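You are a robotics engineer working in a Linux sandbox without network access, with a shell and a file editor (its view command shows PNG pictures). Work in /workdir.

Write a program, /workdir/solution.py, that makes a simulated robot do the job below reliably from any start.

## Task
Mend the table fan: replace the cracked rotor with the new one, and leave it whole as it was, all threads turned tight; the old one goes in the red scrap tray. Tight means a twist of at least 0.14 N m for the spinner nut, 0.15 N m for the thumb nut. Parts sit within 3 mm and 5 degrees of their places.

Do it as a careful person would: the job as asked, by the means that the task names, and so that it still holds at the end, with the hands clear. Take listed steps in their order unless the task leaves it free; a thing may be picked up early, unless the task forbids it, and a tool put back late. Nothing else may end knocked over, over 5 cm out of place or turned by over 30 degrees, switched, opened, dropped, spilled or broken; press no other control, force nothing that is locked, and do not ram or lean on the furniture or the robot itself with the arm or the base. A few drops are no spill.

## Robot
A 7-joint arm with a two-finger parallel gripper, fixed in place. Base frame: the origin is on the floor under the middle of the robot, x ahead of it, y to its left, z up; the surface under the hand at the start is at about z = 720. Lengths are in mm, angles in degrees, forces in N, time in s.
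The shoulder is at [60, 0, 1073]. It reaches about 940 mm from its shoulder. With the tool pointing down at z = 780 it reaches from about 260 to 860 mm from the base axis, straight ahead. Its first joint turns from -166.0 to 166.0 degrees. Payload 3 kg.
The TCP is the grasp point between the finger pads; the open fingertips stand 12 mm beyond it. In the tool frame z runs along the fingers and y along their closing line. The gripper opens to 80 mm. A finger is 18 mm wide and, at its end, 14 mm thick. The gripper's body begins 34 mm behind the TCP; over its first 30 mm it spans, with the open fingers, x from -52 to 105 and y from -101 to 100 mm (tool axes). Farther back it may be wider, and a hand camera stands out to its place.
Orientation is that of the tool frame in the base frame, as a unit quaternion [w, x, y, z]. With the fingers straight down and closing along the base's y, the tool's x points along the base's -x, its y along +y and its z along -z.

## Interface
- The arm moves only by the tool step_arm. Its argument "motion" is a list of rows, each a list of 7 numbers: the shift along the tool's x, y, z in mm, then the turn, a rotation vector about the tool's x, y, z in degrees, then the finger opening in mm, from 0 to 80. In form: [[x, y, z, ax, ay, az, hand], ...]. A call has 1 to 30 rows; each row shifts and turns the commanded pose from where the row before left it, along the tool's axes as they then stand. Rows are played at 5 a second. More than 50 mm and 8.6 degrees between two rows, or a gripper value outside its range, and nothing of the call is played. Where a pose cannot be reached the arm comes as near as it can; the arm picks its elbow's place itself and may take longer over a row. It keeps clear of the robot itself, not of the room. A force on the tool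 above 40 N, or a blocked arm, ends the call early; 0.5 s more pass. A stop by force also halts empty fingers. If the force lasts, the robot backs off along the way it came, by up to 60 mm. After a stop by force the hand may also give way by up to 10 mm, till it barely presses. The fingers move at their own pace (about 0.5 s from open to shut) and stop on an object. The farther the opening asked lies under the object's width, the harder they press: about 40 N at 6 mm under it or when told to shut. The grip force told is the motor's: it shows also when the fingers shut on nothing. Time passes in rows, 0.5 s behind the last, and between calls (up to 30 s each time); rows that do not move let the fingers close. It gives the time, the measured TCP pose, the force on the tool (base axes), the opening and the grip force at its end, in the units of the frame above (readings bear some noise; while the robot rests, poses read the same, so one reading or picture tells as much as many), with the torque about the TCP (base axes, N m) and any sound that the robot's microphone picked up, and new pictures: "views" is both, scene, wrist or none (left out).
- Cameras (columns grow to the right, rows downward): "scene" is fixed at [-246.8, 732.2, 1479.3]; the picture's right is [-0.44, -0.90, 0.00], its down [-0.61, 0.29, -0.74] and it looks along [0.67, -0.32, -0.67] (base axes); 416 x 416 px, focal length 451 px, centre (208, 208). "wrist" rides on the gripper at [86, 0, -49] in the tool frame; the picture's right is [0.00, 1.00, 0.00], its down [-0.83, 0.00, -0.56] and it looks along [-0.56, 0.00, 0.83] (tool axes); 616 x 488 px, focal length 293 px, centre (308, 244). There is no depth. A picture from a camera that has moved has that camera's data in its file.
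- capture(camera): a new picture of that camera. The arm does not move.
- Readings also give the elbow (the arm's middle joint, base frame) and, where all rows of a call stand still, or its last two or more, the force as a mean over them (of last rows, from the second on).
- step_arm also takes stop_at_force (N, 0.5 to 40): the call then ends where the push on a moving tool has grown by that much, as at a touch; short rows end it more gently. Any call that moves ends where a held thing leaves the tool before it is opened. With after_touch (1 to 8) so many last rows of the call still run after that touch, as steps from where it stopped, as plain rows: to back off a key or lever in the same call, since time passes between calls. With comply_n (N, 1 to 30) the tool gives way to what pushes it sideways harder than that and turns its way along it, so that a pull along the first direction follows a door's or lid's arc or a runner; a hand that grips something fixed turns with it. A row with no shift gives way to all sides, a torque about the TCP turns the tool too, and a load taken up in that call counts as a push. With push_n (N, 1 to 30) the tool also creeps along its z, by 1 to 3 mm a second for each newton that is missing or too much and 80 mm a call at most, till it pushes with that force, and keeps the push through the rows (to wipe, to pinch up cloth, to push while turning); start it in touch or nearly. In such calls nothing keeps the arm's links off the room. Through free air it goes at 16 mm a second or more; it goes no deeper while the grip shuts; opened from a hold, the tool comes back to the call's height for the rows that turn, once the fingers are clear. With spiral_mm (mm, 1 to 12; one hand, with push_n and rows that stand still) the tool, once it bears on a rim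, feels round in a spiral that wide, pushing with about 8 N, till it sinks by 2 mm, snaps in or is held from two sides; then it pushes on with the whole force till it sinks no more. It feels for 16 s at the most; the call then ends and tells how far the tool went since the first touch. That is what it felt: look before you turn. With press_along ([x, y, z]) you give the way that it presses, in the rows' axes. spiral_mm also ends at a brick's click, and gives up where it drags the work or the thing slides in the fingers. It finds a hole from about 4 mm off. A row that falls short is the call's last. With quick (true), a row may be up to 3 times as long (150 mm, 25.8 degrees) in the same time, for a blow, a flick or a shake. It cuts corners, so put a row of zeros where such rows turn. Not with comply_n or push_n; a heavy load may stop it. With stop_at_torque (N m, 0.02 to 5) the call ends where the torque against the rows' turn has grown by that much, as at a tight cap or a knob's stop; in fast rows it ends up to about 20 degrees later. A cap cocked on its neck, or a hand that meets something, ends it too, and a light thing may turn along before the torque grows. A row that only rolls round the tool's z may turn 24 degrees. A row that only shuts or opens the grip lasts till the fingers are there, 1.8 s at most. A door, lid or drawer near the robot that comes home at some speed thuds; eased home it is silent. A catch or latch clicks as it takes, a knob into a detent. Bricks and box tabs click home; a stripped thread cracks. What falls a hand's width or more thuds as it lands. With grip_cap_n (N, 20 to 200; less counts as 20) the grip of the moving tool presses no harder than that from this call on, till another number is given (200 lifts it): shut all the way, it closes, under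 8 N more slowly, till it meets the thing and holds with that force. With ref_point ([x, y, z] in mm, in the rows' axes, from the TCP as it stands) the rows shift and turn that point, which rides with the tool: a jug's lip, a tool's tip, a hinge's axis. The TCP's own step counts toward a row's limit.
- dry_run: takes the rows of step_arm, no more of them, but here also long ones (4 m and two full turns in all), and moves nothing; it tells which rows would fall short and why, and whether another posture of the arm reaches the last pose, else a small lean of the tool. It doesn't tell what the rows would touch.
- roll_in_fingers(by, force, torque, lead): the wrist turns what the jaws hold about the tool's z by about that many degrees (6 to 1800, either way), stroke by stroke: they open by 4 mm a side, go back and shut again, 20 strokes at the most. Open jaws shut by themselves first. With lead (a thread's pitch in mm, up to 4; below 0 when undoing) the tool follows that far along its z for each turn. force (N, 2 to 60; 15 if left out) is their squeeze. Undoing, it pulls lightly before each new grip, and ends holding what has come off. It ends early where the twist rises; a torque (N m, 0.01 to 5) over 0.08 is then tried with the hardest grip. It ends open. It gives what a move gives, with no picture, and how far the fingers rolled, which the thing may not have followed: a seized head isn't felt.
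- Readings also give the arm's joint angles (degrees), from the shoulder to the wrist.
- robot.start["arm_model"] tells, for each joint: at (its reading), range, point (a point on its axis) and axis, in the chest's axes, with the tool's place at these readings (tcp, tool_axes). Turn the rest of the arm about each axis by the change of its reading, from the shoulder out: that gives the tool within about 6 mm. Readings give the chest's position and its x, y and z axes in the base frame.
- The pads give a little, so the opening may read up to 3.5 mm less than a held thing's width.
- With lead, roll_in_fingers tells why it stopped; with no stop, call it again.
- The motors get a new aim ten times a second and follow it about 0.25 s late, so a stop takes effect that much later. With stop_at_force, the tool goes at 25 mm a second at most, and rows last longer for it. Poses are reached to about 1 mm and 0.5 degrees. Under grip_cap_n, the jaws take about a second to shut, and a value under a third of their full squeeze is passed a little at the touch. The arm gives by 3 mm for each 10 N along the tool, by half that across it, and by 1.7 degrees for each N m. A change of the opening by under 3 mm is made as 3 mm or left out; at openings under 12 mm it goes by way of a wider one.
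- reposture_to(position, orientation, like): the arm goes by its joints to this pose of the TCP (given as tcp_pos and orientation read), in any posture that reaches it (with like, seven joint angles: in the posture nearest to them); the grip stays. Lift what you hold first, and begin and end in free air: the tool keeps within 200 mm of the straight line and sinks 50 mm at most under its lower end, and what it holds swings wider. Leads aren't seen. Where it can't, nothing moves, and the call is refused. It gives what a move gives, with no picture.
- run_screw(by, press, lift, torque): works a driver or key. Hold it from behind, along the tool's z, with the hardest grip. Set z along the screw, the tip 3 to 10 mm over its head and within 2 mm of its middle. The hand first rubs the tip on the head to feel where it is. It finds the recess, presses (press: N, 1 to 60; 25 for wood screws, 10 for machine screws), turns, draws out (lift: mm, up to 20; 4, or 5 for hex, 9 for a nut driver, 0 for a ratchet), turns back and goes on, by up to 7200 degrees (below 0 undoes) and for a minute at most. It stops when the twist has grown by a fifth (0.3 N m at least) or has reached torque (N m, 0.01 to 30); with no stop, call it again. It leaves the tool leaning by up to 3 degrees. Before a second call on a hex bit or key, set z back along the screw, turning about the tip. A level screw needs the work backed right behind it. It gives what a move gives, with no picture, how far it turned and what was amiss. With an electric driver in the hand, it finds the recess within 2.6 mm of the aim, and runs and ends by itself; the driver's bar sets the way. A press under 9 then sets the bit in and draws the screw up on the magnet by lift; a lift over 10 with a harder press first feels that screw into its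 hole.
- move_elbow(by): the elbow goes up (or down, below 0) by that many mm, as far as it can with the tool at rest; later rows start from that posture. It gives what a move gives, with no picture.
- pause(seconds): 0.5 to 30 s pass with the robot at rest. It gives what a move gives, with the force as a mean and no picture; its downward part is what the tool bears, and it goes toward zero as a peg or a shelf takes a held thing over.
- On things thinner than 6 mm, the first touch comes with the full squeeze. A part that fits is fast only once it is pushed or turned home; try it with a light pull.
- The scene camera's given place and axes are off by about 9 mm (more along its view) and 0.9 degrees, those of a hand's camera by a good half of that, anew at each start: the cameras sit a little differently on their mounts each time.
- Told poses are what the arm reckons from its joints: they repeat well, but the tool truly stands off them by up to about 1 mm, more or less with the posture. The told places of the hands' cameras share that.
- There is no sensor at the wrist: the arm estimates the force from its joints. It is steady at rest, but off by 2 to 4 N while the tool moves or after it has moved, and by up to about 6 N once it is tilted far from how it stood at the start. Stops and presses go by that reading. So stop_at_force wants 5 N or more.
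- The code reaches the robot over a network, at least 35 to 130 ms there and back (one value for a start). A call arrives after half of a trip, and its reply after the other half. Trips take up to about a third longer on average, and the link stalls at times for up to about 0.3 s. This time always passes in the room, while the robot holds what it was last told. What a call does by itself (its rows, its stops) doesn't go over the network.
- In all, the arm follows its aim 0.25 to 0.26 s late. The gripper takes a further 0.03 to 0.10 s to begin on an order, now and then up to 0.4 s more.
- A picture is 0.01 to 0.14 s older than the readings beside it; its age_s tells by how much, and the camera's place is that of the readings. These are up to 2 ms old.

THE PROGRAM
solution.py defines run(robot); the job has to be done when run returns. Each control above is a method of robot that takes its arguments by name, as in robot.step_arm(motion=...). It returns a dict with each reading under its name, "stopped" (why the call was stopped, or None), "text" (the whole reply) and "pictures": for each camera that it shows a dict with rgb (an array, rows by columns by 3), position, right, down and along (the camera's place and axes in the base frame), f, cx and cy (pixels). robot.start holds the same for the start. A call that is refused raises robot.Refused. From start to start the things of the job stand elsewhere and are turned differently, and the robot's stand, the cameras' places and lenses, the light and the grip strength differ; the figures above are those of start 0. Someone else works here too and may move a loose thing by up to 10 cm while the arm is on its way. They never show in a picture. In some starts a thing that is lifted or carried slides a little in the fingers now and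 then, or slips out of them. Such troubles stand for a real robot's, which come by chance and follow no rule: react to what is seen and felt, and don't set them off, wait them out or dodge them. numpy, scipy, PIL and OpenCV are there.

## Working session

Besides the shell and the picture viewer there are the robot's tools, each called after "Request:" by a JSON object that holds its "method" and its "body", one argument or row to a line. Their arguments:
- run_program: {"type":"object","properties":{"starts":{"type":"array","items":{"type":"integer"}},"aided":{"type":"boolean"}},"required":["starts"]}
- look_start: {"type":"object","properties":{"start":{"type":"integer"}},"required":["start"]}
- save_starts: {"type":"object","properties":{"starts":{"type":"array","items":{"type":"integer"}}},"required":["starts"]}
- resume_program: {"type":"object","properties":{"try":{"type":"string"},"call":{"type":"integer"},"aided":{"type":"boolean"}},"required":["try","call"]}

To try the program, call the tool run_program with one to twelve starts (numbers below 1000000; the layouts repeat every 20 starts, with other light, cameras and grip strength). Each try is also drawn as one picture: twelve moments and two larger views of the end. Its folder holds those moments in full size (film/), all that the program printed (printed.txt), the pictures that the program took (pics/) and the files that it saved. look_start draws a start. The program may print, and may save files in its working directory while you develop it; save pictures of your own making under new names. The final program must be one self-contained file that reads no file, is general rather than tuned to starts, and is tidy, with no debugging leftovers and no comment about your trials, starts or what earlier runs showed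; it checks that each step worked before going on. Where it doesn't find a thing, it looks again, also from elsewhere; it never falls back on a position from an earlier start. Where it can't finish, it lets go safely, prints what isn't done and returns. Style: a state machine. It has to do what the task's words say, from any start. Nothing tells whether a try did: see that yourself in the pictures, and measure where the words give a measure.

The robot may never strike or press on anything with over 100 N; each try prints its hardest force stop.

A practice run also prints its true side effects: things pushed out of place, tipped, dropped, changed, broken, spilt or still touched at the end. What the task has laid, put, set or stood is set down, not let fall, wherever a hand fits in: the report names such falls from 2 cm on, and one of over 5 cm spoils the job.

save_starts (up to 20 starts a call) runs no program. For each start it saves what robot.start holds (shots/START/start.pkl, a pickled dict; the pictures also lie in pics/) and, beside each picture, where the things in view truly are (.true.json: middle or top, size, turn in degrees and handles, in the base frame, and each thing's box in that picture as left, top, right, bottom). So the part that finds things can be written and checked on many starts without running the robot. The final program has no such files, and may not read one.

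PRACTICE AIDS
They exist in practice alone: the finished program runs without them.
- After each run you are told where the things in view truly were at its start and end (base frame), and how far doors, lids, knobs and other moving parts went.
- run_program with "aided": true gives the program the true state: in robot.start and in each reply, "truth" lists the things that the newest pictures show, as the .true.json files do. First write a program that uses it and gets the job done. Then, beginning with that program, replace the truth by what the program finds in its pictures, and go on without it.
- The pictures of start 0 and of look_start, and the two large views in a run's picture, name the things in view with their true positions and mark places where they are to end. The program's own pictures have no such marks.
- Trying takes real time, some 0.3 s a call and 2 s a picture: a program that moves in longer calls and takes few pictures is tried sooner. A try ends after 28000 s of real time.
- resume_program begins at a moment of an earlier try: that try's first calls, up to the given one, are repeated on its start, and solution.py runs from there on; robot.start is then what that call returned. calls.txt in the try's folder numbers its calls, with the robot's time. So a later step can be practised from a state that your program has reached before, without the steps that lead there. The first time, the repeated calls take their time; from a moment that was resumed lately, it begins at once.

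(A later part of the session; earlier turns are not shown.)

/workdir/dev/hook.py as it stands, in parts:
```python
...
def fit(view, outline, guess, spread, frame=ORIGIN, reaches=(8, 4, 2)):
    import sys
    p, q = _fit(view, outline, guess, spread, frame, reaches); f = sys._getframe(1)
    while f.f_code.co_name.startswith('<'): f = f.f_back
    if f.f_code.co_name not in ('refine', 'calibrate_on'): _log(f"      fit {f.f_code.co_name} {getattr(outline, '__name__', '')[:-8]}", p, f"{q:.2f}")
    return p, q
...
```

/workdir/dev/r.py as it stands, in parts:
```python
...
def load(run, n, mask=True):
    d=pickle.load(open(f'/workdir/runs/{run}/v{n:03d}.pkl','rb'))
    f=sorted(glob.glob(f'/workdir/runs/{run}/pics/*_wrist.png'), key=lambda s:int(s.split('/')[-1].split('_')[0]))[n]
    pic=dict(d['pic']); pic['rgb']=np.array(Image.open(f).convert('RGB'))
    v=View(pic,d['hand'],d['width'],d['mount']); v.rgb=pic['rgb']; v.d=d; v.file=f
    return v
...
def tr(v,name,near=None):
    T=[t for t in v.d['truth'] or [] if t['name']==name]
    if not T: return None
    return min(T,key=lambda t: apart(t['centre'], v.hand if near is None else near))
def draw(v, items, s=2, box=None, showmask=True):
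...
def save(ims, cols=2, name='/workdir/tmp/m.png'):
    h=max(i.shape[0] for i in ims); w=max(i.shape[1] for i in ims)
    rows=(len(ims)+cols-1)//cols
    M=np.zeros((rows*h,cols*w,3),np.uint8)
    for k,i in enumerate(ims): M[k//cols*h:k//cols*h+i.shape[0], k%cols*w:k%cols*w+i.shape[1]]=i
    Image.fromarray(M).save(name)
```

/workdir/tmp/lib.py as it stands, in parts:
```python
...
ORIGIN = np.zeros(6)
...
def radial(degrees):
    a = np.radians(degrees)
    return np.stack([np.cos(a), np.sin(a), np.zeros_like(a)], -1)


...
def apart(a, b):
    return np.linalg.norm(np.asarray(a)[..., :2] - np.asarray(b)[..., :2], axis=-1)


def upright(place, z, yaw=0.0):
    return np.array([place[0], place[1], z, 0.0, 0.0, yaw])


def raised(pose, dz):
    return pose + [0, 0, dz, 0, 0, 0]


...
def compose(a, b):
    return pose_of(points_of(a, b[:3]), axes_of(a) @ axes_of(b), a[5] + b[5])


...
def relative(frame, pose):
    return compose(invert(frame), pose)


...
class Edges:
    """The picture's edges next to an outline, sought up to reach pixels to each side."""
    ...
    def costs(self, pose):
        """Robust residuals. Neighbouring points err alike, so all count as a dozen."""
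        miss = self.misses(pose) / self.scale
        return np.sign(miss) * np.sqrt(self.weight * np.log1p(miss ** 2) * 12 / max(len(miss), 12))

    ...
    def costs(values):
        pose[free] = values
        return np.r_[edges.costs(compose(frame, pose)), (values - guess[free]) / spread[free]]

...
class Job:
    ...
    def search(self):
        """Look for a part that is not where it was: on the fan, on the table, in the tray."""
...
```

```bash
cd /workdir/dev; cat > w4.py <<'E'
from r import *
ims=[]
for n in (171,172,174,175,176,178):
    v=load('010_start10',n); ims.append(draw(v,[],s=2,box=(208,250 if n<178 else 180,408,450 if n<178 else 380),showmask=False))
save(ims,3)
E
python3 w4.py; awk '/^PICK_UP.*thumb nut TABLE/{c++} c==2' ../runs/010_start10/log.txt | cut -c1-170 | head -26
```

```text
PICK_UP #460 rt4182 thumb nut TABLE > FAN
  #461 962s 1r [263.8 434.1 923.8   0.0   0.1 165.7] F [ 0.9 -0.9 -1.3] Tz0.03 w28.7 ff0.0 T(265 434 b859 y-59 t0) 
  #462 966s 9r [495.7 111.3 924.4   0.0   0.0 105.7] F [ 0.2 -0.2 -0.1] Tz-0.01 w38.8 ff0.0 T(495 111 b720 y-106 t0) 
  #463 967s LOOK164 [495.9 110.4 924.2   0.0   0.0 105.7] F [-0.1 -0.6  1.2] Tz0.0 w38.8 ff0.1 T(495 111 b720 y-106 t0) 
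      fit follow nut [495.0 110.5 721.2   0.0   0.0 285.7] 0.99
  #464 968s 3r [495.9 111.0 791.5   0.0   0.0 105.7] F [-0.1 -0.7 -0.2] Tz-0.04 w38.8 ff0.0 T(495 111 b720 y-106 t0) 
  #465 969s LOOK165 [495.4 110.9 791.3   0.0   0.0 105.7] F [ 0.1 -1.1  0.2] Tz-0.02 w38.8 ff0.1 T(495 111 b720 y-106 t0) 
      fit follow nut [495.0 110.3 721.2   0.0   0.0 285.7] 1.00
  #466 972s 11rf [495.3 111.3 737.6   0.0   0.0 105.7] F [-0.5 -0.1  0.5] Tz0.12 w38.8 ff0.0 T(495 111 b720 y-106 t0) 
  #467 973s LOOK166 [495.2 111.3 737.7   0.0   0.0 105.7] F [-0.5 -0.1  0.4] Tz0.11 w38.8 ff0.0 T(495 111 b720 y-106 t0) 
      fit follow nut [495.3 109.7 721.3   0.0   0.0 285.7] 1.00
  #468 974s 1rf [496.0 109.1 736.4   0.0   0.0 105.7] F [ 2.0  1.0 -1.5] Tz0.12 w38.8 ff0.1 T(495 111 b720 y-106 t0) 
  #469 975s 1r [496.0 109.2 736.4   0.0   0.0 105.7] F [ 2.0  0.9 -1.5] Tz0.12 w21.7 ff35.3 T(496 111 b720 y-106 t0) 
  #470 976s LOOK167 [495.9 109.2 736.4   0.0   0.0 105.7] F [ 1.9  0.9 -1.4] Tz0.12 w21.3 ff35.8 T(496 111 b720 y-106 t0) 
      fit pick_up nut [  0.7  -0.2 -15.1   0.0   0.0 180.0] 0.93
  #471 977s 5r [495.6 109.2 930.2   0.0   0.0 105.7] F [ 0.9 -0.2 -1.4] Tz-0.05 w21.3 ff36.2 T(496 111 b914 y-106 t0) 
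  #472 978s LOOK168 [495.5 109.4 929.8   0.0   0.0 105.7] F [ 0.8 -0.3 -1.5] Tz-0.05 w21.3 ff36.1 T(495 111 b913 y-106 t0) 
      fit look nut [  0.7  -0.2 -15.5   0.0   0.0 180.0] 0.82
      fit look nut [  0.7  -0.2 -15.5   0.0   0.0 180.0] 0.82
CHOOSE #472 rt4231 thumb nut HAND > FAN
PUT_ON #472 rt4231 thumb nut HAND > FAN
  #473 980s 7r [405.8 296.2 929.5   0.1  -0.2 154.1] F [ 1.2 -1.5 -0.2] Tz0.02 w21.3 ff36.2 T(404 297 b913 y-57 t0) 
  #474 981s LOOK169 [405.7 296.1 929.5  -0.1  -0.2 154.0] F [ 1.2 -1.5 -0.2] Tz0.02 w21.3 ff35.5 T(404 297 b913 y-57 t0) 
      fit look nut [  0.8  -0.1 -15.2   0.0   0.0 180.0] 0.89
      fit look nut [  0.7  -0.1 -19.2   0.0   0.0 180.0] 0.13
      fit follow_fan grille [375.0 406.5 855.2   0.0  -0.0  46.1] 0.78
```

View /workdir/tmp/m.png

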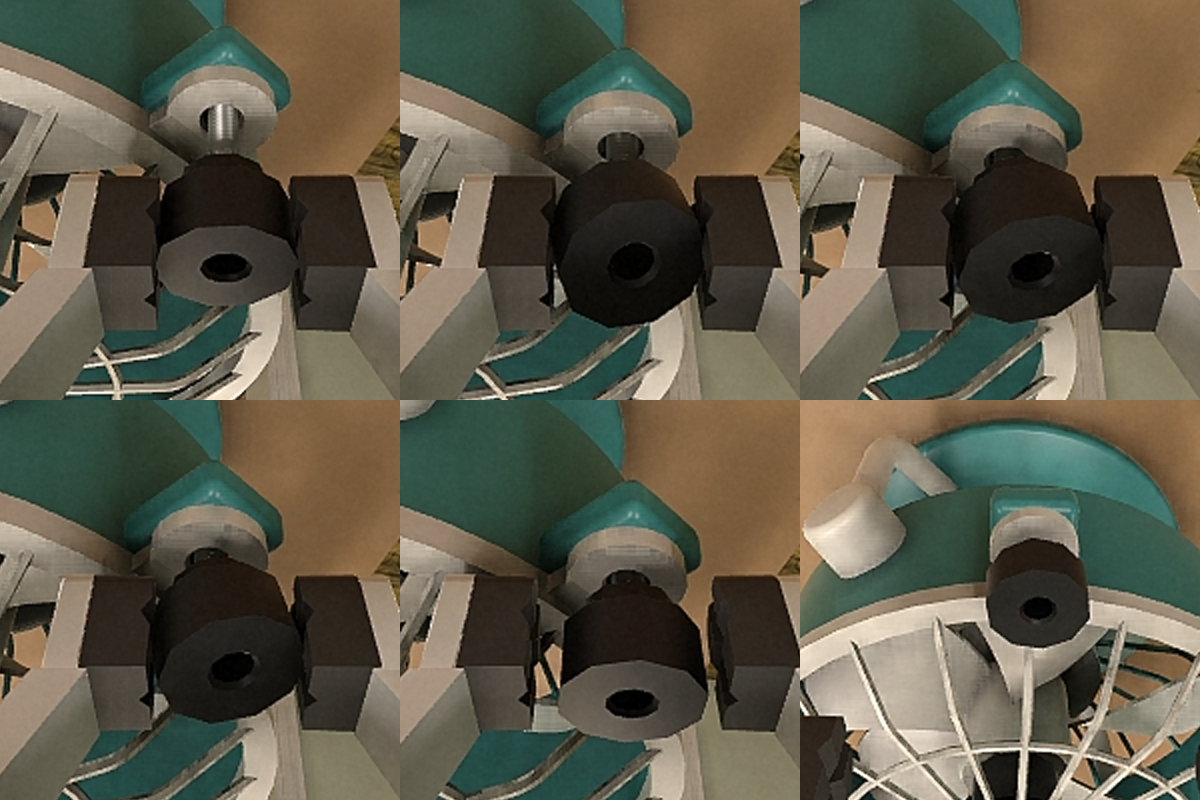

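```bash
cd /workdir/dev; cat > w4.py <<'E'
from r import *
f=np.array([375.5,404.1,855.4,0,0,46.3])
ims=[]
for n in (176,178):
    v=load('010_start10',n)
    for y in (46.3,45.3,44.3,43.3):
        g=f.copy(); g[5]=y
        p,q=fit(v,grille_outline,g,(3,3,.7,.25,.25,2)); print(n,y,p,round(q,2),compose(p,upright(114*radial(240.),4.3))[:3])
    print(tr(v,'front grille'), tr(v,'thumb nut'))
    ims.append(draw(v,[(grille_outline,f),(eyelet_outline,f)],s=1))
    p,q=fit(v,grille_outline,f,(3,3,.7,.25,.25,2))
    ims.append(draw(v,[(grille_outline,p),(eyelet_outline,p)],s=1))
save(ims,2)
E
python3 w4.py
```

```text
176 46.3 [375.8 404.0 855.6  -0.0  -0.0  46.0] 0.67 [407.2 294.4 859.9]
176 45.3 [375.9 404.0 855.7   0.0  -0.0  45.9] 0.66 [407.1 294.4 860.0]
176 44.3 [375.4 404.0 855.5   0.1  -0.0  44.8] 0.63 [404.6 293.8 859.5]
176 43.3 [375.3 404.1 855.3   0.0  -0.0  43.8] 0.72 [402.5 293.4 859.5]
{'name': 'front grille', 'centre': [384.0, 412.0, 875.0], 'size': [219.0, 227.0, 40.0], 'yaw': -46.0, 'tilt': 0, 'foot_top_z': [855.0, 895.0], 'handles': [[376.0, 404.0, 887.0]]} {'name': 'thumb nut', 'centre': [404.0, 294.0, 872.0], 'size': [23.0, 23.0, 16.0], 'yaw': 59.0, 'tilt': 0, 'foot_top_z': [864.0, 880.0]}
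178 46.3 [375.1 403.9 855.4   0.0   0.0  44.6] 0.73 [403.8 293.5 859.7]
178 45.3 [375.1 403.9 855.4   0.0   0.0  44.6] 0.72 [403.7 293.5 859.7]
178 44.3 [375.1 403.9 855.4   0.0   0.0  44.5] 0.71 [403.7 293.5 859.7]
178 43.3 [375.1 403.9 855.4   0.0   0.0  44.5] 0.7 [403.7 293.5 859.7]
{'name': 'front grille', 'centre': [384.0, 412.0, 875.0], 'size': [219.0, 227.0, 40.0], 'yaw': -46.0, 'tilt': 0, 'foot_top_z': [855.0, 895.0], 'handles': [[376.0, 404.0, 887.0]]} {'name': 'thumb nut', 'centre': [404.0, 294.0, 872.0], 'size': [23.0, 23.0, 16.0], 'yaw': 59.0, 'tilt': 0, 'foot_top_z': [864.0, 880.0]}
```

View /workdir/tmp/m.png

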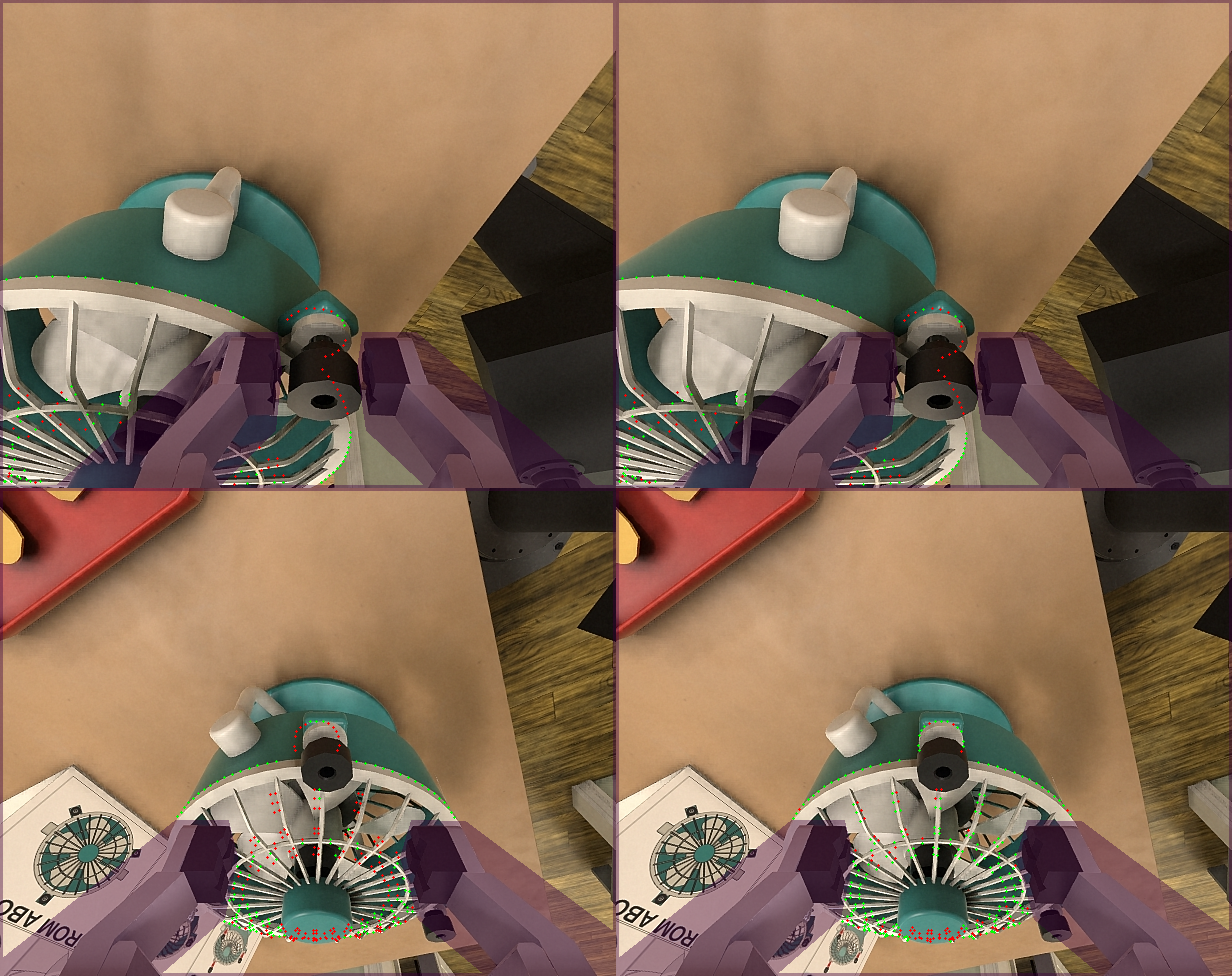

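```bash
cd /workdir/dev; cat > w5.py <<'E'
from r import *
import re
np.set_printoptions(precision=2)
def blocks(run):
    cur=None; out=[]
    for l in open(f'/workdir/runs/{run}/log.txt'):
        if re.match(r'[A-Z_]+ #',l): cur=[l.strip(),[]]; out.append(cur)
        elif cur: cur[1].append(l.rstrip())
    return out
def vec(s): return np.array(s.split(),float)
if __name__=='__main__':
  for s in map(int,sys.argv[2:]):
    run=f'{sys.argv[1]}_start{s}'; B=blocks(run)
    for i,(h,L) in enumerate(B):
        if h.startswith('PICK_UP') and 'nut TABLE > FAN' in h and i+2<len(B) and B[i+2][0].startswith('PUT_ON'):
            ol=nut_outline if 'thumb' in h else spinner_outline
            looks=[int(re.search(r'LOOK(\d+)',l)[1]) for l in L if 'LOOK' in l]
            fits=[vec(re.search(r'\[(.*?)\]',l)[1]) for l in L if 'fit follow ' in l]
            V=[load(run,n) for n in looks[:3]]; p=fits[-1].copy()
            for reach in (4,2):
                E=[Edges(v,ol,p,reach) for v in V]
                def c(x): p[:3]=x; return np.concatenate([e.costs(p) for e in E])
                p[:3]=least_squares(c,p[:3].copy()).x
            # truth offset in hand
            offs=[]
            for l in L[-6:]+B[i+2][1]:
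                if 'STOP' in l: break
                m=re.search(r'\[(.*?)\] F .*w(\S+) ff(\S+) T\((\S+) (\S+) b(\S+)',l)
                if m and float(m[3])>20 and 'LOOK' not in l:
                    hnd=vec(m[1]); offs.append(relative(hnd,np.array([float(m[4]),float(m[5]),float(m[6]),0,0,0]))[:3])
            held=[vec(re.search(r'\[(.*?)\]',l)[1]) for l in L if 'fit pick_up' in l][0]
            hand=load(run,looks[3]).hand
            P=B[i+2][1]
            print(s,h.split()[3][:5],'tz',round(V[0].d['fan'][2]-135,1),'used',fits[-1][2],'tri',round(p[2],1),'held x',held[0],'tri x',round(relative(hand,p)[0],1),'truth',np.mean(offs,0).round(1),'spiral' if any('rn/m' in l for l in P) else '', 'gaps',sum('rf' in l for l in P), re.findall(r' t(\d+)\)',' '.join(P))[-1])
E
python3 w5.py 010 0 3 4 5 6 10 15 16 19
```

```text
0 spinn tz 720.0 used 720.4 tri 720.1 held x -0.2 tri x 0.4 truth [  1.20   0.30 -17.50]  gaps 6 0
0 thumb tz 720.1 used 721.0 tri 720.6 held x 0.9 tri x 2.0 truth [  1.20   0.20 -17.10]  gaps 3 0
0 thumb tz 719.9 used 721.2 tri 720.7 held x 0.3 tri x 1.3 truth [  1.60   0.10 -17.50]  gaps 3 0
0 thumb tz 719.9 used 721.2 tri 720.9 held x -0.4 tri x 0.4 truth [  0.30  -0.20 -17.70]  gaps 8 0
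3 spinn tz 720.1 used 719.7 tri 719.5 held x -0.5 tri x 0.0 truth [ -0.00  -0.30 -16.90]  gaps 5 0
3 thumb tz 720.2 used 721.1 tri 720.8 held x 0.3 tri x 0.5 truth [  0.60  -0.20 -17.00]  gaps 7 0
3 thumb tz 719.8 used 721.0 tri 720.7 held x -0.1 tri x 0.4 truth [ -0.10   0.10 -16.60]  gaps 2 0
3 thumb tz 720.1 used 721.1 tri 721.1 held x -0.4 tri x -0.1 truth [  0.20   0.00 -17.60]  gaps 3 0
4 spinn tz 720.2 used 720.3 tri 720.2 held x -0.3 tri x -0.2 truth [  0.10  -0.20 -17.70]  gaps 7 0
4 thumb tz 720.3 used 721.2 tri 720.6 held x 0.4 tri x 1.4 truth [  1.30  -0.20 -17.40]  gaps 5 0
4 thumb tz 720.0 used 721.1 tri 720.8 held x -0.7 tri x -0.2 truth [ -0.20  -0.40 -17.40]  gaps 5 0
4 thumb tz 720.3 used 721.3 tri 721.0 held x -1.2 tri x -0.6 truth [ -0.90  -0.10 -16.60] spiral gaps 8 0
5 spinn tz 719.9 used 719.4 tri 719.3 held x -0.9 tri x -0.4 truth [  0.10  -0.00 -15.60]  gaps 4 0
5 thumb tz 720.1 used 720.5 tri 720.7 held x 0.3 tri x 0.1 truth [  0.70   0.30 -16.80]  gaps 2 0
5 thumb tz 720.0 used 720.5 tri 720.2 held x -0.1 tri x 0.1 truth [  0.50  -0.20 -16.40]  gaps 4 0
5 thumb tz 720.3 used 720.6 tri 720.5 held x -0.1 tri x 0.2 truth [  0.30   0.30 -17.00]  gaps 3 0
6 spinn tz 719.9 used 719.5 tri 719.5 held x -0.7 tri x -0.3 truth [  0.20   0.50 -17.10]  gaps 5 0
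6 thumb tz 720.1 used 720.7 tri 720.5 held x 0.0 tri x 0.8 truth [  0.50   0.70 -17.40]  gaps 2 0
6 thumb tz 720.0 used 720.8 tri 720.3 held x -0.5 tri x 0.4 truth [  0.90   0.70 -16.70]  gaps 3 6
6 thumb tz 720.2 used 720.3 tri 720.4 held x -0.1 tri x 0.1 truth [ -0.50  -0.10 -15.90]  gaps 5 0
10 spinn tz 720.2 used 720.3 tri 720.0 held x -0.9 tri x -0.3 truth [  0.30   0.20 -16.60]  gaps 3 0
10 thumb tz 720.4 used 721.2 tri 721.0 held x -0.9 tri x -0.5 truth [ -0.40   0.20 -17.90]  gaps 2 0
10 thumb tz 719.9 used 721.3 tri 720.7 held x 0.7 tri x 1.6 truth [  1.80  -0.20 -16.40] spiral gaps 5 14
15 spinn tz 719.7 used 719.3 tri 719.5 held x -0.3 tri x -0.4 truth [ -0.40   0.10 -16.30]  gaps 7 0
15 thumb tz 719.9 used 720.4 tri 720.5 held x -0.0 tri x -0.4 truth [ -0.30   0.00 -16.30]  gaps 7 0
15 thumb tz 719.5 used 720.7 tri 720.3 held x 0.3 tri x 0.9 truth [  0.70  -0.50 -16.90]  gaps 7 0
15 thumb tz 719.8 used 720.6 tri 720.6 held x 0.6 tri x 0.6 truth [  1.60  -0.30 -17.40]  gaps 4 0
16 spinn tz 720.3 used 719.9 tri 720.0 held x -0.2 tri x -0.1 truth [  0.80  -0.20 -16.80]  gaps 7 0
16 thumb tz 720.3 used 721.3 tri 721.0 held x 0.7 tri x 1.1 truth [  1.50  -0.10 -17.60]  gaps 7 0
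16 thumb tz 719.9 used 721.2 tri 721.1 held x -1.1 tri x -0.9 truth [ -0.40   0.10 -17.30]  gaps 6 0
16 thumb tz 720.2 used 721.1 tri 720.9 held x -0.1 tri x 0.2 truth [  0.20   0.30 -16.50]  gaps 4 0
19 spinn tz 720.4 used 720.7 tri 720.3 held x -0.4 tri x 0.2 truth [  0.80  -0.20 -17.90]  gaps 6 0
19 thumb tz 720.5 used 721.5 tri 721.2 held x 0.4 tri x 0.7 truth [  1.70  -0.50 -17.50] spiral gaps 9 0
19 thumb tz 720.2 used 721.7 tri 721.6 held x 0.1 tri x 0.4 truth [  1.30  -0.10 -18.00]  gaps 7 0
19 thumb tz 720.3 used 721.7 tri 720.9 held x -0.5 tri x 0.8 truth [  0.30   0.30 -17.20]  gaps 4 0
```

```bash
cd /workdir/dev; cat > w6.py <<'E'
from w5 import *
# seat estimate against the truth, in the hand's axes, from cruise views and low views
R={}
for pre,S in (('010',(0,3,4,5,6,8,10,11,15,16,18,19)),('009',(1,2,7,9,13,16))):
  for s in S:
    run=f'{pre}_start{s}'; row=[]
    for h,L in blocks(run):
        if h.startswith('UNSCREW') and 'nut FAN' in h:
            n=int(re.search(r'LOOK(\d+)',' '.join(L))[1]); v=load(run,n)
            f=vec(re.search(r'fit follow_fan \w+ \[(.*?)\]',' '.join(L))[1])
            kind='thumb nut' if 'thumb' in h else 'spinner nut'
            seat=min([compose(f,upright(114*radial(a),4.3,a)) for a in (0.,120.,240.)],key=lambda p:apart(p,v.hand)) if 'thumb' in h else raised(f,-9)
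            t=tr(v,kind)
            if t is None: continue
            fr=upright(seat,seat[2],v.hand[5])
            d=relative(fr,np.r_[t['centre'][:2],t['foot_top_z'][0],0,0,0])[:3]
            p,q=fit(v,nut_outline if 'thumb' in h else spinner_outline,ORIGIN,(2,2,0,0,0,0),fr,(5,3,2))
            R.setdefault(kind,[]).append(np.r_[d,p[:2]]); row.append(f"{d[:2].round(1)} fit{p[:2].round(1)}")
    print(run,*row)
for k,a in R.items(): print(k,np.mean(a,0),np.std(a,0))
E
python3 w6.py
```

```text
010_start0 [-0.20  0.50] fit[ 0.20 -0.00] [0.30 0.30] fit[0.50 0.10] [-0.00 -0.10] fit[-0.10 -0.00] [ 0.10 -0.50] fit[ 0.00 -0.10]
010_start3 [-0.40  0.60] fit[ 0.00 -0.20] [0.40 0.40] fit[0.50 0.10] [-0.40 -0.10] fit[ 0.10 -0.10] [ 0.20 -0.20] fit[0.00 0.00]
010_start4 [-0.40  0.20] fit[-0.00 -0.30] [-0.00  0.60] fit[0.60 0.30] [-0.20  0.10] fit[-0.10  0.10] [-0.10  0.20] fit[ 0.10 -0.10]
010_start5 [-0.90 -0.30] fit[-0.10 -0.30] [1.20 0.30] fit[0.40 0.50] [0.20 0.10] fit[-0.10 -0.20] [1.00 0.30] fit[0.30 0.10]
010_start6 [-0.40 -0.50] fit[ 0.00 -0.20] [0.40 0.10] fit[0.50 0.30] [ 0.40 -0.40] fit[ 0.00 -0.10] [ 0.60 -0.50] fit[0.00 0.00]
010_start8 [ 0.90 -0.60] fit[-0.10 -0.40] [1.70 0.60] fit[0.50 0.30] [-0.60  0.80] fit[-0.10 -0.00] [0.70 0.30] fit[0.10 0.00]
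010_start10 [-0.30 -0.20] fit[ 0.10 -0.10] [ 0.70 -0.90] fit[0.40 0.00] [ 0.20 -0.80] fit[-0.10 -0.10] [ 0.50 -0.30] fit[-0.10 -0.10]
010_start11 [-0.40 -0.90] fit[ 0.00 -0.20] [1.00 0.10] fit[0.70 0.10] [ 0.60 -0.50] fit[ 0.00 -0.10] [ 0.00 -0.60] fit[ 0.10 -0.10]
010_start15 [-0.20 -1.10] fit[-0.00 -0.20] [0.80 0.20] fit[0.50 0.30] [0.40 0.60] fit[ 0.00 -0.10] [ 0.60 -0.10] fit[ 0.10 -0.10]
010_start16 [-0.50  0.60] fit[ 0.00 -0.20] [0.50 0.70] fit[0.50 0.20] [ 0.00 -0.30] fit[-0.10 -0.20] [ 0.30 -0.10] fit[ 0.10 -0.20]
010_start18 [-0.60 -0.10] fit[-0.30 -0.20] [-0.20  0.60] fit[0.20 0.60]
010_start19 [0.20 0.20] fit[ 0.10 -0.10] [0.40 0.40] fit[0.50 0.30] [-1.00  0.20] fit[ 0.20 -0.10] [0.80 0.70] fit[-0.00 -0.00]
009_start1 [-0.40 -0.30] fit[-0.00 -0.20] [-0.30 -0.30] fit[0.40 0.30] [-0.50  0.00] fit[-0.10 -0.00] [0.20 0.10] fit[ 0.10 -0.20]
009_start2 [ 0.40 -0.30] fit[-0.10 -0.30] [0.40 1.60] fit[0.30 0.40] [-0.80  0.80] fit[-0.10 -0.30] [0.60 1.20] fit[0.10 0.00]
009_start7 [0.40 0.30] fit[-0.00 -0.20] [-0.00  0.20] fit[0.50 0.30] [-0.30 -0.20] fit[ 0.00 -0.00] [0.50 0.10] fit[ 0.00 -0.00]
009_start9 [-0.60 -1.20] fit[ 0.10 -0.20] [0.80 0.00] fit[0.60 0.20] [ 0.00 -0.10] fit[ 0.10 -0.30] [ 0.40 -0.80] fit[0.10 0.10]
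009_start13 [-1.00 -1.10] fit[-0.00 -0.20] [0.30 0.10] fit[0.50 0.40] [ 0.40 -0.40] fit[-0.00 -0.20] [ 0.40 -0.30] fit[ 0.10 -0.10]
009_start16 [-0.50  0.40] fit[-0.00 -0.30] [0.70 0.20] fit[0.50 0.20] [-0.50  0.10] fit[ 0.00 -0.20] [ 0.20 -0.10] fit[0.10 0.00]
thumb nut [ 0.05  0.02 -0.45  0.15 -0.02] [0.57 0.54 0.32 0.25 0.24]
spinner nut [ 0.41 -0.03 -0.18  0.08 -0.04] [0.28 0.48 0.26 0.07 0.07]
```

```bash
cd /workdir/dev; awk '/^UNSCREW.*spinner/{c++} c>=1 && /^SET_DOWN/{exit} c>=1' ../runs/010_start4/log.txt | grep -v "follow_fan" | cut -c1-150 | head -70; echo; awk '/^UNSCREW.*spinner/{c++} c>=1 && /^SET_DOWN/{exit} c>=1' ../runs/010_start19/log.txt | grep -v "fit rise_on" | cut -c1-170 | head -90
```

```text
UNSCREW #191 rt2131 spinner nut FAN > TABLE
  #192 456s 3r [ 33.7 745.4 923.8  -0.2   0.1 105.8] F [-0.8 -0.2 -2.3] Tz0.09 w55.6 ff0.0 T(448 477 b846 y-44 t0) 
  #193 459s 11r [449.1 477.8 926.4   0.2  -0.0  73.9] F [-1.3  0.5 -1.0] Tz0.02 w38.5 ff0.1 T(448 477 b846 y-44 t0) 
  #194 460s 1r [447.3 478.7 923.2  -0.5  -0.1  73.9] F [-0.4  0.0 -0.8] Tz0.03 w38.5 ff0.0 T(448 477 b846 y-44 t0) 
  #195 460s LOOK68 [447.5 478.8 923.6  -0.5  -0.1  73.9] F [-0.3  0.0 -0.8] Tz0.04 w38.5 ff0.0 T(448 477 b846 y-44 t0) 
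  #196 461s 1r [448.1 477.4 924.8   0.1  -0.2  73.9] F [-0.6 -0.4 -1.2] Tz-0.11 w38.5 ff0.0 T(448 477 b846 y-44 t0) 
  #197 464s 12rf [448.1 477.3 865.3   0.1  -0.1  73.9] F [ 0.5 -0.2 -1.0] Tz-0.04 w38.5 ff0.1 T(448 477 b846 y-44 t0) 
  #198 465s 1r [448.6 477.2 865.5   0.2   0.3  73.9] F [ 1.4 -0.6 -1.0] Tz0.14 w30.6 ff37.7 T(448 477 b846 y-44 t0) 
  #199 469s 11rt [448.4 477.2 865.6  -0.1   0.2 118.0] F [-0.5  1.1 -0.1] Tz0.03 w30.6 ff37.9 T(448 477 b847 y0 t0) 
  #200 470s 1r [448.4 477.2 865.6  -0.1   0.2 118.0] F [-0.3  1.0 -0.3] Tz0.0 w38.5 ff0.0 T(448 477 b847 y0 t0) 
  #201 471s 3rf [448.0 476.7 863.8   0.2  -0.1  95.8] F [-0.3  0.5 -1.1] Tz0.15 w38.5 ff0.1 T(448 477 b847 y0 t0) 
    = wrench 0.03
  #202 472s LOOK69 [448.3 477.4 863.6   0.2  -0.1  96.0] F [-0.2 -0.2 -0.7] Tz0.08 w38.5 ff0.0 T(448 477 b847 y0 t0) 
      fit rise_on_thread spinner [ 0.1  0.1 -0.1  0.0  0.0  0.0] 0.98
      fit rise_on_thread spinner [ 0.1  0.1 -0.1  0.0  0.0  0.0] 0.98
      fit rise_on_thread spinner [-0.0 -0.0  3.5  0.0  0.0  0.0] 0.33
    = rise_on_thread -0.11
  #203 476s 16rf [448.5 477.7 863.5  -0.2  -0.3 -24.4] F [ 0.0  0.1 -1.8] Tz-0.06 w38.5 ff0.0 T(448 477 b847 y0 t0) 
  #204 481s 22r [447.9 476.8 864.9  -0.0  -0.1 -24.7] F [ 0.2 -0.6 -0.9] Tz-0.01 w38.9 ff0.0 T(448 477 b847 y-130 t0) 
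  #205 482s LOOK70 [447.7 476.9 865.0  -0.0  -0.1 -24.1] F [ 0.2 -0.4 -1.4] Tz-0.02 w38.9 ff0.0 T(448 477 b847 y-130 t0) 
      fit rise_on_thread spinner [0.0 0.3 0.8 0.0 0.0 0.0] 0.76
      fit rise_on_thread spinner [0.0 0.3 0.8 0.0 0.0 0.0] 0.76
      fit rise_on_thread spinner [-0.0  0.1  3.7  0.0  0.0  0.0] 0.34
    = rise_on_thread 0.84
  #206 483s 1rf [447.9 477.0 863.5  -0.0  -0.1 -24.1] F [ 0.4 -0.8 -1.2] Tz0.01 w38.9 ff0.1 T(448 477 b847 y-130 t0) 
  #207 488s 22r [448.4 476.7 864.8   0.2   0.2 -24.7] F [ 0.0 -0.8 -1.7] Tz-0.19 w39.2 ff0.1 T(448 477 b848 y98 t0) 
  #208 489s LOOK71 [448.1 476.8 864.7   0.0   0.2 -24.1] F [ 0.0 -1.0 -1.6] Tz-0.26 w39.2 ff0.1 T(448 477 b848 y98 t0) 
      fit rise_on_thread spinner [0.0 0.0 1.5 0.0 0.0 0.0] 0.66
      fit rise_on_thread spinner [ 0.1 -0.0  1.5  0.0  0.0  0.0] 0.69
      fit rise_on_thread spinner [-0.0  0.0  6.4  0.0  0.0  0.0] 0.34
    = rise_on_thread 1.55
  #209 494s 22r [448.3 477.3 865.3   0.1  -0.0 -24.6] F [-0.6 -0.9 -1.0] Tz-0.14 w39.1 ff0.1 T(448 477 b849 y-24 t0) 
  #210 495s LOOK72 [448.3 477.1 865.4   0.1  -0.0 -24.0] F [-0.7 -1.0 -1.1] Tz-0.13 w39.1 ff0.1 T(448 477 b849 y-24 t0) 
      fit rise_on_thread spinner [-0.0  0.2 -0.1  0.0  0.0  0.0] 0.31
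      fit rise_on_thread spinner [ 0.0 -0.1  2.3  0.0  0.0  0.0] 0.52
      fit rise_on_thread spinner [-0.0  0.1  5.7  0.0  0.0  0.0] 0.36
    = rise_on_thread 2.33
  #211 501s 22r [448.3 477.3 866.4  -0.1   0.2 -24.8] F [ 0.7  0.3 -1.5] Tz-0.1 w39.2 ff0.0 T(448 477 b850 y-154 t0) 
  #212 502s LOOK73 [448.3 477.2 866.2  -0.2   0.3 -24.2] F [ 0.8  0.0 -1.4] Tz-0.2 w39.2 ff0.1 T(448 477 b850 y-154 t0) 
      fit rise_on_thread spinner [0.0 0.1 0.4 0.0 0.0 0.0] 0.28
      fit rise_on_thread spinner [0.0 0.0 3.1 0.0 0.0 0.0] 0.48
      fit rise_on_thread spinner [0.0 0.0 5.7 0.0 0.0 0.0] 0.31
    = rise_on_thread 3.13
  #213 508s 22r [448.0 477.0 867.2  -0.1   0.2 -24.6] F [ 0.5  0.5 -2.0] Tz0.09 w39.1 ff0.0 T(448 477 b851 y86 t0) 
  #214 509s LOOK74 [448.0 477.0 867.3  -0.1   0.2 -24.1] F [ 0.8  0.8 -1.9] Tz-0.04 w39.1 ff0.1 T(448 477 b851 y86 t0) 
      fit rise_on_thread spinner [ 0.0  0.2 -0.0  0.0  0.0  0.0] 0.16
      fit rise_on_thread spinner [0.0 0.2 4.0 0.0 0.0 0.0] 0.38
      fit rise_on_thread spinner [0.0 0.2 4.0 0.0 0.0 0.0] 0.38
  #215 510s LOOK75 [448.0 477.0 867.2  -0.1   0.2 -24.0] F [ 0.7  0.8 -2.1] Tz-0.04 w39.1 ff0.1 T(448 477 b851 y86 t0) 
      fit rise_on_thread spinner [0.0 0.2 0.4 0.0 0.0 0.0] 0.16
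      fit rise_on_thread spinner [0.0 0.1 4.0 0.0 0.0 0.0] 0.41
      fit rise_on_thread spinner [0.0 0.1 4.0 0.0 0.0 0.0] 0.43
!! unscrew: Trouble the spinner nut is not seen on its thread
BACK_OFF #215 rt2329 spinner nut UNKNOWN > TABLE
  #216 510s 1r [448.0 477.0 867.2  -0.1   0.2 -24.0] F [ 0.8  0.9 -1.8] Tz-0.04 w39.1 ff0.0 T(448 477 b851 y86 t0) 
  #217 512s 5rf [447.8 476.9 892.5  -0.1   0.2 -24.0] F [ 1.4  0.3 -2.5] Tz-0.14 w39.1 ff0.1 T(448 477 b851 y86 t0) 
  #218 513s 1r [447.9 476.9 924.2  -0.1   0.2 -24.0] F [ 1.1  1.3 -1.5] Tz-0.02 w39.1 ff0.1 T(448 477 b851 y86 t0) 
CHOOSE #218 rt2337 spinner nut UNKNOWN > TABLE
SEARCH #218 rt2337 spinner nut UNKNOWN > TABLE
  #219 516s 15r [448.5 476.5 923.8  -0.1  -0.1  95.7] F [-0.6  0.3 -1.8] Tz-0.01 w59.9 ff0.0 T(448 477 b851 y86 t0) 
  #220 517s LOOK76 [448.3 476.7 924.1   0.0  -0.2  95.5] F [-0.3  0.1 -1.8] Tz0.0 w59.9 ff0.0 T(448 477 b851 y86 t0) 
      fit locate_on_fan spinner [448.2 477.3 850.2   0.0   0.0  45.9] 1.00
      fit locate_on_fan spinner [448.2 477.2 850.3   0.0   0.0  45.9] 1.00
      fit locate_on_fan spinner [448.2 477.1 850.4   0.0   0.0  45.9] 1.00
CHOOSE #220 rt2349 spinner nut THREAD > TABLE
UNSCREW #220 rt2349 spinner nut THREAD > TABLE
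  #221 518s LOOK77 [448.3 476.7 924.1   0.0  -0.2  95.5] F [-0.3  0.2 -1.9] Tz0.01 w39.1 ff0.1 T(448 477 b851 y86 t0) 
  #222 521s 11rf [448.2 477.1 873.0   0.0  -0.2  96.0] F [-0.3 -0.4 -0.3] Tz-0.06 w39.1 ff0.0 T(448 477 b851 y86 t0) 
  #223 522s LOOK78 [448.3 477.1 872.8   0.0  -0.2  96.0] F [-0.3 -0.5 -0.4] Tz-0.08 w39.1 ff0.0 T(448 477 b851 y86 t0) 
      fit rise_on_thread spinner [0.0 0.3 1.3 0.0 0.0 0.0] 0.60

UNSCREW #193 rt1993 spinner nut FAN > TABLE
  #194 470s 3r [ 10.5 624.0 925.0  -0.1   0.2 105.7] F [ 1.2  0.4 -0.3] Tz-0.09 w55.4 ff0.0 T(343 441 b846 y-44 t0) 
  #195 473s 9r [343.2 442.6 923.9   0.3   0.4  80.3] F [ 0.3  1.8 -0.2] Tz-0.13 w38.5 ff0.1 T(343 441 b846 y-44 t0) 
  #196 474s 1r [343.4 440.2 924.7   0.1  -0.3  80.3] F [ 0.5  2.4 -0.3] Tz-0.07 w38.5 ff0.1 T(343 441 b846 y-44 t0) 
  #197 474s LOOK69 [343.4 440.3 924.6   0.1  -0.3  80.3] F [ 0.5  2.4 -0.6] Tz-0.07 w38.5 ff0.0 T(343 441 b846 y-44 t0) 
      fit follow_fan housing [343.6 440.1 855.6  -0.0  -0.0  45.9] 1.00
  #198 478s 12rf [343.2 440.7 865.8  -0.2   0.3  80.3] F [0.9 0.4 0.1] Tz0.07 w38.5 ff0.1 T(343 441 b846 y-44 t0) 
  #199 479s 1r [343.2 440.6 865.7  -0.2   0.3  80.3] F [1.0 0.3 0.1] Tz0.09 w31.0 ff36.0 T(343 441 b846 y-44 t0) 
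  #200 482s 11rt [343.0 440.6 865.8  -0.4  -0.0 124.3] F [0.4 0.0 0.7] Tz-0.03 w31.0 ff35.8 T(343 441 b847 y0 t0) 
  #201 483s 1r [343.0 440.6 865.9  -0.4  -0.0 124.2] F [0.7 0.5 0.7] Tz-0.05 w38.9 ff0.1 T(343 441 b847 y0 t0) 
  #202 484s 3rf [343.4 440.1 862.6   0.2   0.0 102.2] F [ 0.8 -0.5  0.2] Tz0.08 w38.9 ff0.0 T(343 441 b847 y0 t0) 
    = wrench 0.02
  #203 485s LOOK70 [343.4 440.1 862.6   0.2   0.0 102.2] F [ 0.9 -0.3 -0.1] Tz0.06 w38.9 ff0.1 T(343 441 b847 y0 t0) 
      fit follow_fan housing [343.9 440.0 855.3  -0.0  -0.0  46.1] 0.66
    = rise_on_thread 0.15
  #204 489s 16rf [343.7 440.2 865.1  -0.0  -0.1 -18.1] F [ 0.6 -0.3 -0.8] Tz-0.1 w38.9 ff0.1 T(343 441 b847 y0 t0) 
  #205 490s 1rf [343.7 440.1 863.4  -0.0  -0.1 -17.8] F [ 0.3 -0.6  0.0] Tz-0.04 w38.9 ff0.1 T(343 441 b847 y0 t0) 
  #206 495s 22r [343.9 440.1 863.8  -0.2   0.3 -17.9] F [0.2 0.8 0.2] Tz0.04 w39.2 ff0.0 T(343 441 b847 y-123 t0) 
  #207 496s LOOK71 [343.8 440.0 863.6  -0.2   0.3 -17.4] F [ 0.4  0.5 -0.1] Tz0.03 w39.2 ff0.1 T(343 441 b847 y-123 t0) 
      fit follow_fan housing [343.4 440.8 855.2   0.1  -0.1  45.5] 0.70
    = rise_on_thread 1.02
  #208 502s 22r [343.5 440.3 865.0  -0.2   0.3 -17.9] F [0.9 0.1 0.5] Tz0.05 w38.5 ff0.2 T(343 441 b848 y111 t0) 
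  #209 503s LOOK72 [343.4 440.3 864.8  -0.2   0.3 -17.5] F [0.9 0.4 0.5] Tz0.0 w38.5 ff0.0 T(343 441 b848 y111 t0) 
      fit follow_fan housing [343.2 440.9 855.3   0.0  -0.0  45.4] 0.79
    = rise_on_thread 1.83
  #210 508s 22r [343.7 440.2 865.9   0.1   0.2 -18.2] F [ 0.0 -0.1 -0.3] Tz-0.03 w39.2 ff0.0 T(343 441 b849 y-21 t0) 
  #211 509s LOOK73 [343.6 440.2 866.0   0.1   0.3 -17.6] F [-0.1 -0.1  0.0] Tz-0.03 w39.2 ff0.0 T(343 441 b849 y-21 t0) 
      fit follow_fan housing [343.3 440.6 855.2   0.0  -0.1  45.6] 0.78
    = rise_on_thread 2.74
  #212 515s 22r [344.1 440.4 867.1   0.2   0.3 -18.1] F [ 0.2  0.9 -1.4] Tz0.03 w38.5 ff0.1 T(343 441 b850 y-146 t0) 
  #213 516s LOOK74 [344.0 440.4 867.0   0.2   0.3 -17.5] F [ 0.4  1.2 -1.5] Tz-0.06 w38.5 ff0.0 T(343 441 b850 y-146 t0) 
      fit follow_fan housing [343.4 440.6 855.3   0.1  -0.1  45.7] 0.78
    = rise_on_thread 3.42
  #214 522s 22r [343.6 440.6 868.1   0.0   0.2 -17.8] F [-0.1 -0.2  1.1] Tz0.05 w39.2 ff0.1 T(343 441 b851 y88 t0) 
  #215 522s LOOK75 [343.4 440.6 867.9   0.0   0.2 -17.5] F [-0.1 -0.1  1.2] Tz0.02 w39.2 ff0.0 T(343 441 b851 y88 t0) 
      fit follow_fan housing [343.2 440.6 855.4   0.1  -0.1  45.6] 0.77
    = rise_on_thread 4.19
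  #216 528s 22r [343.5 440.1 869.0  -0.1   0.1 -17.9] F [ 0.8 -0.2 -0.4] Tz-0.06 w38.5 ff0.1 T(343 441 b851 y-34 t0) 
  #217 529s LOOK76 [343.6 440.2 869.4  -0.1   0.1 -17.5] F [0.9 0.1 0.3] Tz-0.1 w38.5 ff0.0 T(343 441 b851 y-34 t0) 
      fit follow_fan housing [343.4 440.5 855.6   0.1  -0.1  45.7] 0.80
    = rise_on_thread 5.03
  #218 535s 22r [343.7 440.1 870.1  -0.2   0.1 -18.1] F [ 0.0  0.3 -0.5] Tz-0.02 w38.9 ff0.1 T(343 441 b852 y-157 t0) 
  #219 536s LOOK77 [343.7 440.5 870.2  -0.1   0.2 -17.5] F [0.1 0.3 0.3] Tz0.01 w38.9 ff0.1 T(343 441 b852 y-157 t0) 
      fit follow_fan housing [343.3 440.4 855.3   0.1  -0.1  45.9] 0.80
    = rise_on_thread 5.94
  #220 541s 22r [344.1 440.1 871.4   0.0   0.2 -17.9] F [-0.8  0.2 -0.2] Tz-0.04 w38.9 ff0.1 T(343 441 b853 y73 t0) 
  #221 542s LOOK78 [344.1 440.2 871.1  -0.1   0.2 -17.6] F [-0.8  0.4 -0.4] Tz0.01 w38.9 ff0.0 T(343 441 b853 y73 t0) 
      fit follow_fan housing [343.6 440.6 855.3   0.1  -0.1  46.0] 0.80
    = rise_on_thread 6.71
  #222 548s 22r [343.8 440.0 872.3   0.1   0.3 -17.9] F [ 0.7  0.6 -1.2] Tz0.01 w39.2 ff0.0 T(343 441 b854 y-50 t0) 
  #223 548s LOOK79 [343.8 439.8 872.2   0.1   0.3 -17.5] F [ 0.9  0.4 -1.5] Tz0.06 w39.2 ff0.1 T(343 441 b854 y-50 t0) 
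      fit follow_fan housing [343.2 440.4 855.3   0.1  -0.1  46.3] 0.81
    = rise_on_thread 7.48
PICK_UP #223 rt2265 spinner nut LOOSE > TABLE
  #224 552s 15rf [343.7 440.4 870.8  -0.1  -0.2 102.3] F [0.7 0.9 0.3] Tz0.06 w39.2 ff0.1 T(343 441 b854 y-50 t0) 
  #225 553s 1r [343.3 440.3 870.5  -0.2  -0.0 102.3] F [0.1 0.4 0.2] Tz0.07 w30.6 ff36.4 T(343 441 b854 y-50 t0) 
  #226 554s LOOK80 [343.3 440.3 870.5  -0.2  -0.0 102.3] F [0.0 0.3 0.2] Tz0.08 w30.6 ff35.8 T(343 441 b854 y-50 t0) 
      fit pick_up spinner [  0.2  -0.2 -17.2  -0.0  -0.2 -56.0] 0.77
  #227 556s 4rf [343.3 440.3 870.5  -0.2  -0.0 102.3] F [0.7 0.5 0.2] Tz0.08 w30.6 ff36.5 T(343 441 b854 y-50 t0) STOP stopped in row 4: the force on the tool changed by 
  #228 556s 1rf [343.3 440.3 870.5  -0.2  -0.0 102.3] F [0.9 0.5 0.2] Tz0.06 w30.6 ff35.8 T(343 441 b854 y-50 t0) 
  #229 558s 1r [343.3 440.3 870.6  -0.2  -0.0 102.3] F [0.8 0.7 0.4] Tz0.07 w38.9 ff0.0 T(343 441 b854 y-50 t0) 
!! pick_up: Trouble the spinner nut does not come off
BACK_OFF #229 rt2294 spinner nut THREAD > TABLE
  #230 559s 1r [343.3 440.3 870.6  -0.2  -0.0 102.3] F [1.1 0.7 0.4] Tz0.08 w38.9 ff0.2 T(343 441 b854 y-50 t0) 
  #231 560s 5rf [343.6 440.1 895.5  -0.2  -0.0 102.3] F [0.9 0.7 0.1] Tz-0.17 w38.9 ff0.1 T(343 441 b854 y-50 t0) 
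  #232 561s 1r [343.6 440.1 924.8  -0.2  -0.0 102.2] F [ 1.3  0.7 -0.6] Tz0.01 w38.9 ff0.2 T(343 441 b854 y-50 t0) 
CHOOSE #232 rt2300 spinner nut THREAD > TABLE
UNSCREW #232 rt2300 spinner nut THREAD > TABLE
  #233 562s LOOK81 [343.5 440.3 924.7  -0.2  -0.0 102.3] F [ 1.2  0.6 -0.5] Tz0.03 w38.9 ff0.1 T(343 441 b854 y-50 t0) 
      fit follow_fan housing [343.8 439.6 855.3  -0.0  -0.1  45.9] 0.99
  #234 565s 11rf [343.5 440.3 872.1  -0.2  -0.0 102.3] F [0.9 0.8 0.5] Tz0.09 w38.9 ff0.0 T(343 441 b854 y-50 t0) 
  #235 566s LOOK82 [343.5 440.2 872.1  -0.2  -0.0 102.3] F [0.9 0.9 0.6] Tz0.08 w38.9 ff0.1 T(343 441 b854 y-50 t0) 
      fit follow_fan housing [343.7 440.0 855.2  -0.0  -0.1  45.7] 0.77
    = rise_on_thread 7.34
  #236 570s 16rf [343.8 440.4 870.1  -0.0  -0.1 -18.2] F [0.9 0.6 0.5] Tz-0.08 w38.9 ff0.0 T(343 441 b854 y-50 t0) 
  #237 575s 22r [343.7 440.2 871.2   0.3  -0.1 -18.6] F [ 0.6  2.2 -0.4] Tz-0.03 w38.9 ff0.0 T(343 441 b854 y-171 t0) 
  #238 576s LOOK83 [343.6 440.3 871.2   0.4   0.1 -17.9] F [ 0.5  2.0 -0.3] Tz-0.08 w38.9 ff0.0 T(343 441 b854 y-171 t0) 
      fit follow_fan housing [343.5 440.8 855.4   0.1  -0.1  45.9] 0.81
    = rise_on_thread 7.46
  #239 582s 22r [343.8 440.6 872.5   0.2  -0.4 -18.8] F [1.0 0.8 0.4] Tz0.03 w38.9 ff0.1 T(343 441 b854 y65 t0) 
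  #240 583s LOOK84 [343.9 440.6 872.4   0.1  -0.4 -18.3] F [1.1 0.7 0.1] Tz-0.01 w38.9 ff0.0 T(343 441 b854 y65 t0) 
      fit follow_fan housing [343.4 440.5 855.3   0.1  -0.1  46.3] 0.79
    = rise_on_thread 7.56
PICK_UP #240 rt2370 spinner nut LOOSE > TABLE
  #241 587s 16rf [343.3 440.9 871.2   0.1   0.1 102.6] F [ 0.8  0.1 -0.7] Tz0.05 w38.9 ff0.0 T(343 441 b854 y65 t0) 
  #242 588s 1r [343.4 440.8 871.2   0.1   0.1 102.5] F [ 1.0 -0.2 -0.5] Tz0.06 w30.2 ff35.8 T(343 441 b854 y65 t0) 
  #243 589s LOOK85 [343.4 440.8 871.2   0.1   0.1 102.5] F [ 1.2  0.1 -0.4] Tz0.05 w30.2 ff36.4 T(343 441 b854 y65 t0) 
      fit pick_up spinner [ -0.6   0.0 -17.7  -0.1   0.1 -56.2] 0.69
  #244 590s 4rf [343.3 440.4 875.3   0.1   0.1 102.3] F [ 1.3  0.1 -0.8] Tz-0.07 w30.2 ff35.9 T(343 441 b858 y64 t0) 
  #245 591s LOOK86 [343.3 440.5 875.2   0.1   0.1 102.5] F [ 1.4  0.0 -0.8] Tz-0.06 w30.2 ff35.7 T(343 441 b858 y65 t0) 
```

```bash
cd /workdir/dev; cat > w7.py <<'E'
from w5 import *
ims=[]
for n,rise in ((69,-.1),(72,2.3),(74,4.0),(81,5.6)):
    v=load('010_start4',n); f=v.d['fan']; p=upright(f,f[2]-9+rise,v.hand[5])
    ims.append(draw(v,[(spinner_outline,p)],s=3,box=(238,280,398,440),showmask=False))
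save(ims,2)
for s in (0,3,4,5,6,8,10,11,15,16,19):
    o=[]
    for h,L in blocks(f'010_start{s}'):
        if h.startswith('UNSCREW'): o.append(h.split()[3][0]+str([float(l.split()[-1]) for l in L if '= rise' in l][-3:]))
    print(s,*o)
E
python3 w7.py
```

```text
0 t[5.61, 6.36, 6.09] t[5.44, 6.16, 6.24] t[4.97, 5.72, 6.3] s[6.65, 7.43, 7.47]
3 t[5.49, 6.11, 6.13] t[5.5, 6.21, 6.45] t[5.26, 6.17, 6.2] s[6.37, 7.17, 7.52]
4 t[5.54, 6.26, 6.33] t[5.31, 6.02, 6.24] t[5.64, 6.3, 6.21] s[1.55, 2.33, 3.13] s[3.88] s[6.44, 7.21, 7.22]
5 t[5.35, 5.87, 5.92] t[5.04, 5.67, 6.02] t[5.32, 5.82, 6.11] s[6.52, 7.44, 7.17]
6 t[5.33, 6.03, 5.97] t[5.41, 6.11, 6.16] t[5.29, 5.9, 5.84] s[6.4, 7.29, 7.2]
8 t[5.37, 5.92, 5.91] t[5.33, 5.92, 5.84] t[5.38, 6.04, 5.94] s[6.58, 7.36, 7.59]
10 t[5.65, 6.34, 6.4] t[5.68, 6.52, 6.45] t[5.56, 6.33, 6.17] s[6.48, 7.29, 7.42]
11 t[5.59, 6.26, 6.17] t[5.41, 6.26, 6.36] t[5.5, 6.07, 6.13] s[6.64, 7.36, 7.46]
15 t[5.4, 6.17, 5.97] t[5.6, 6.3, 6.25] t[5.57, 6.45, 6.37] s[6.5, 7.27, 7.15]
16 t[5.31, 6.06, 6.38] t[5.45, 6.33, 6.26] t[4.98, 5.7, 6.23] s[6.28, 7.17, 7.25]
19 t[5.54, 6.15, 6.15] t[5.58, 6.18, 6.41] t[5.73, 6.24, 6.3] s[5.94, 6.71, 7.48] s[7.34, 7.46, 7.56]
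```

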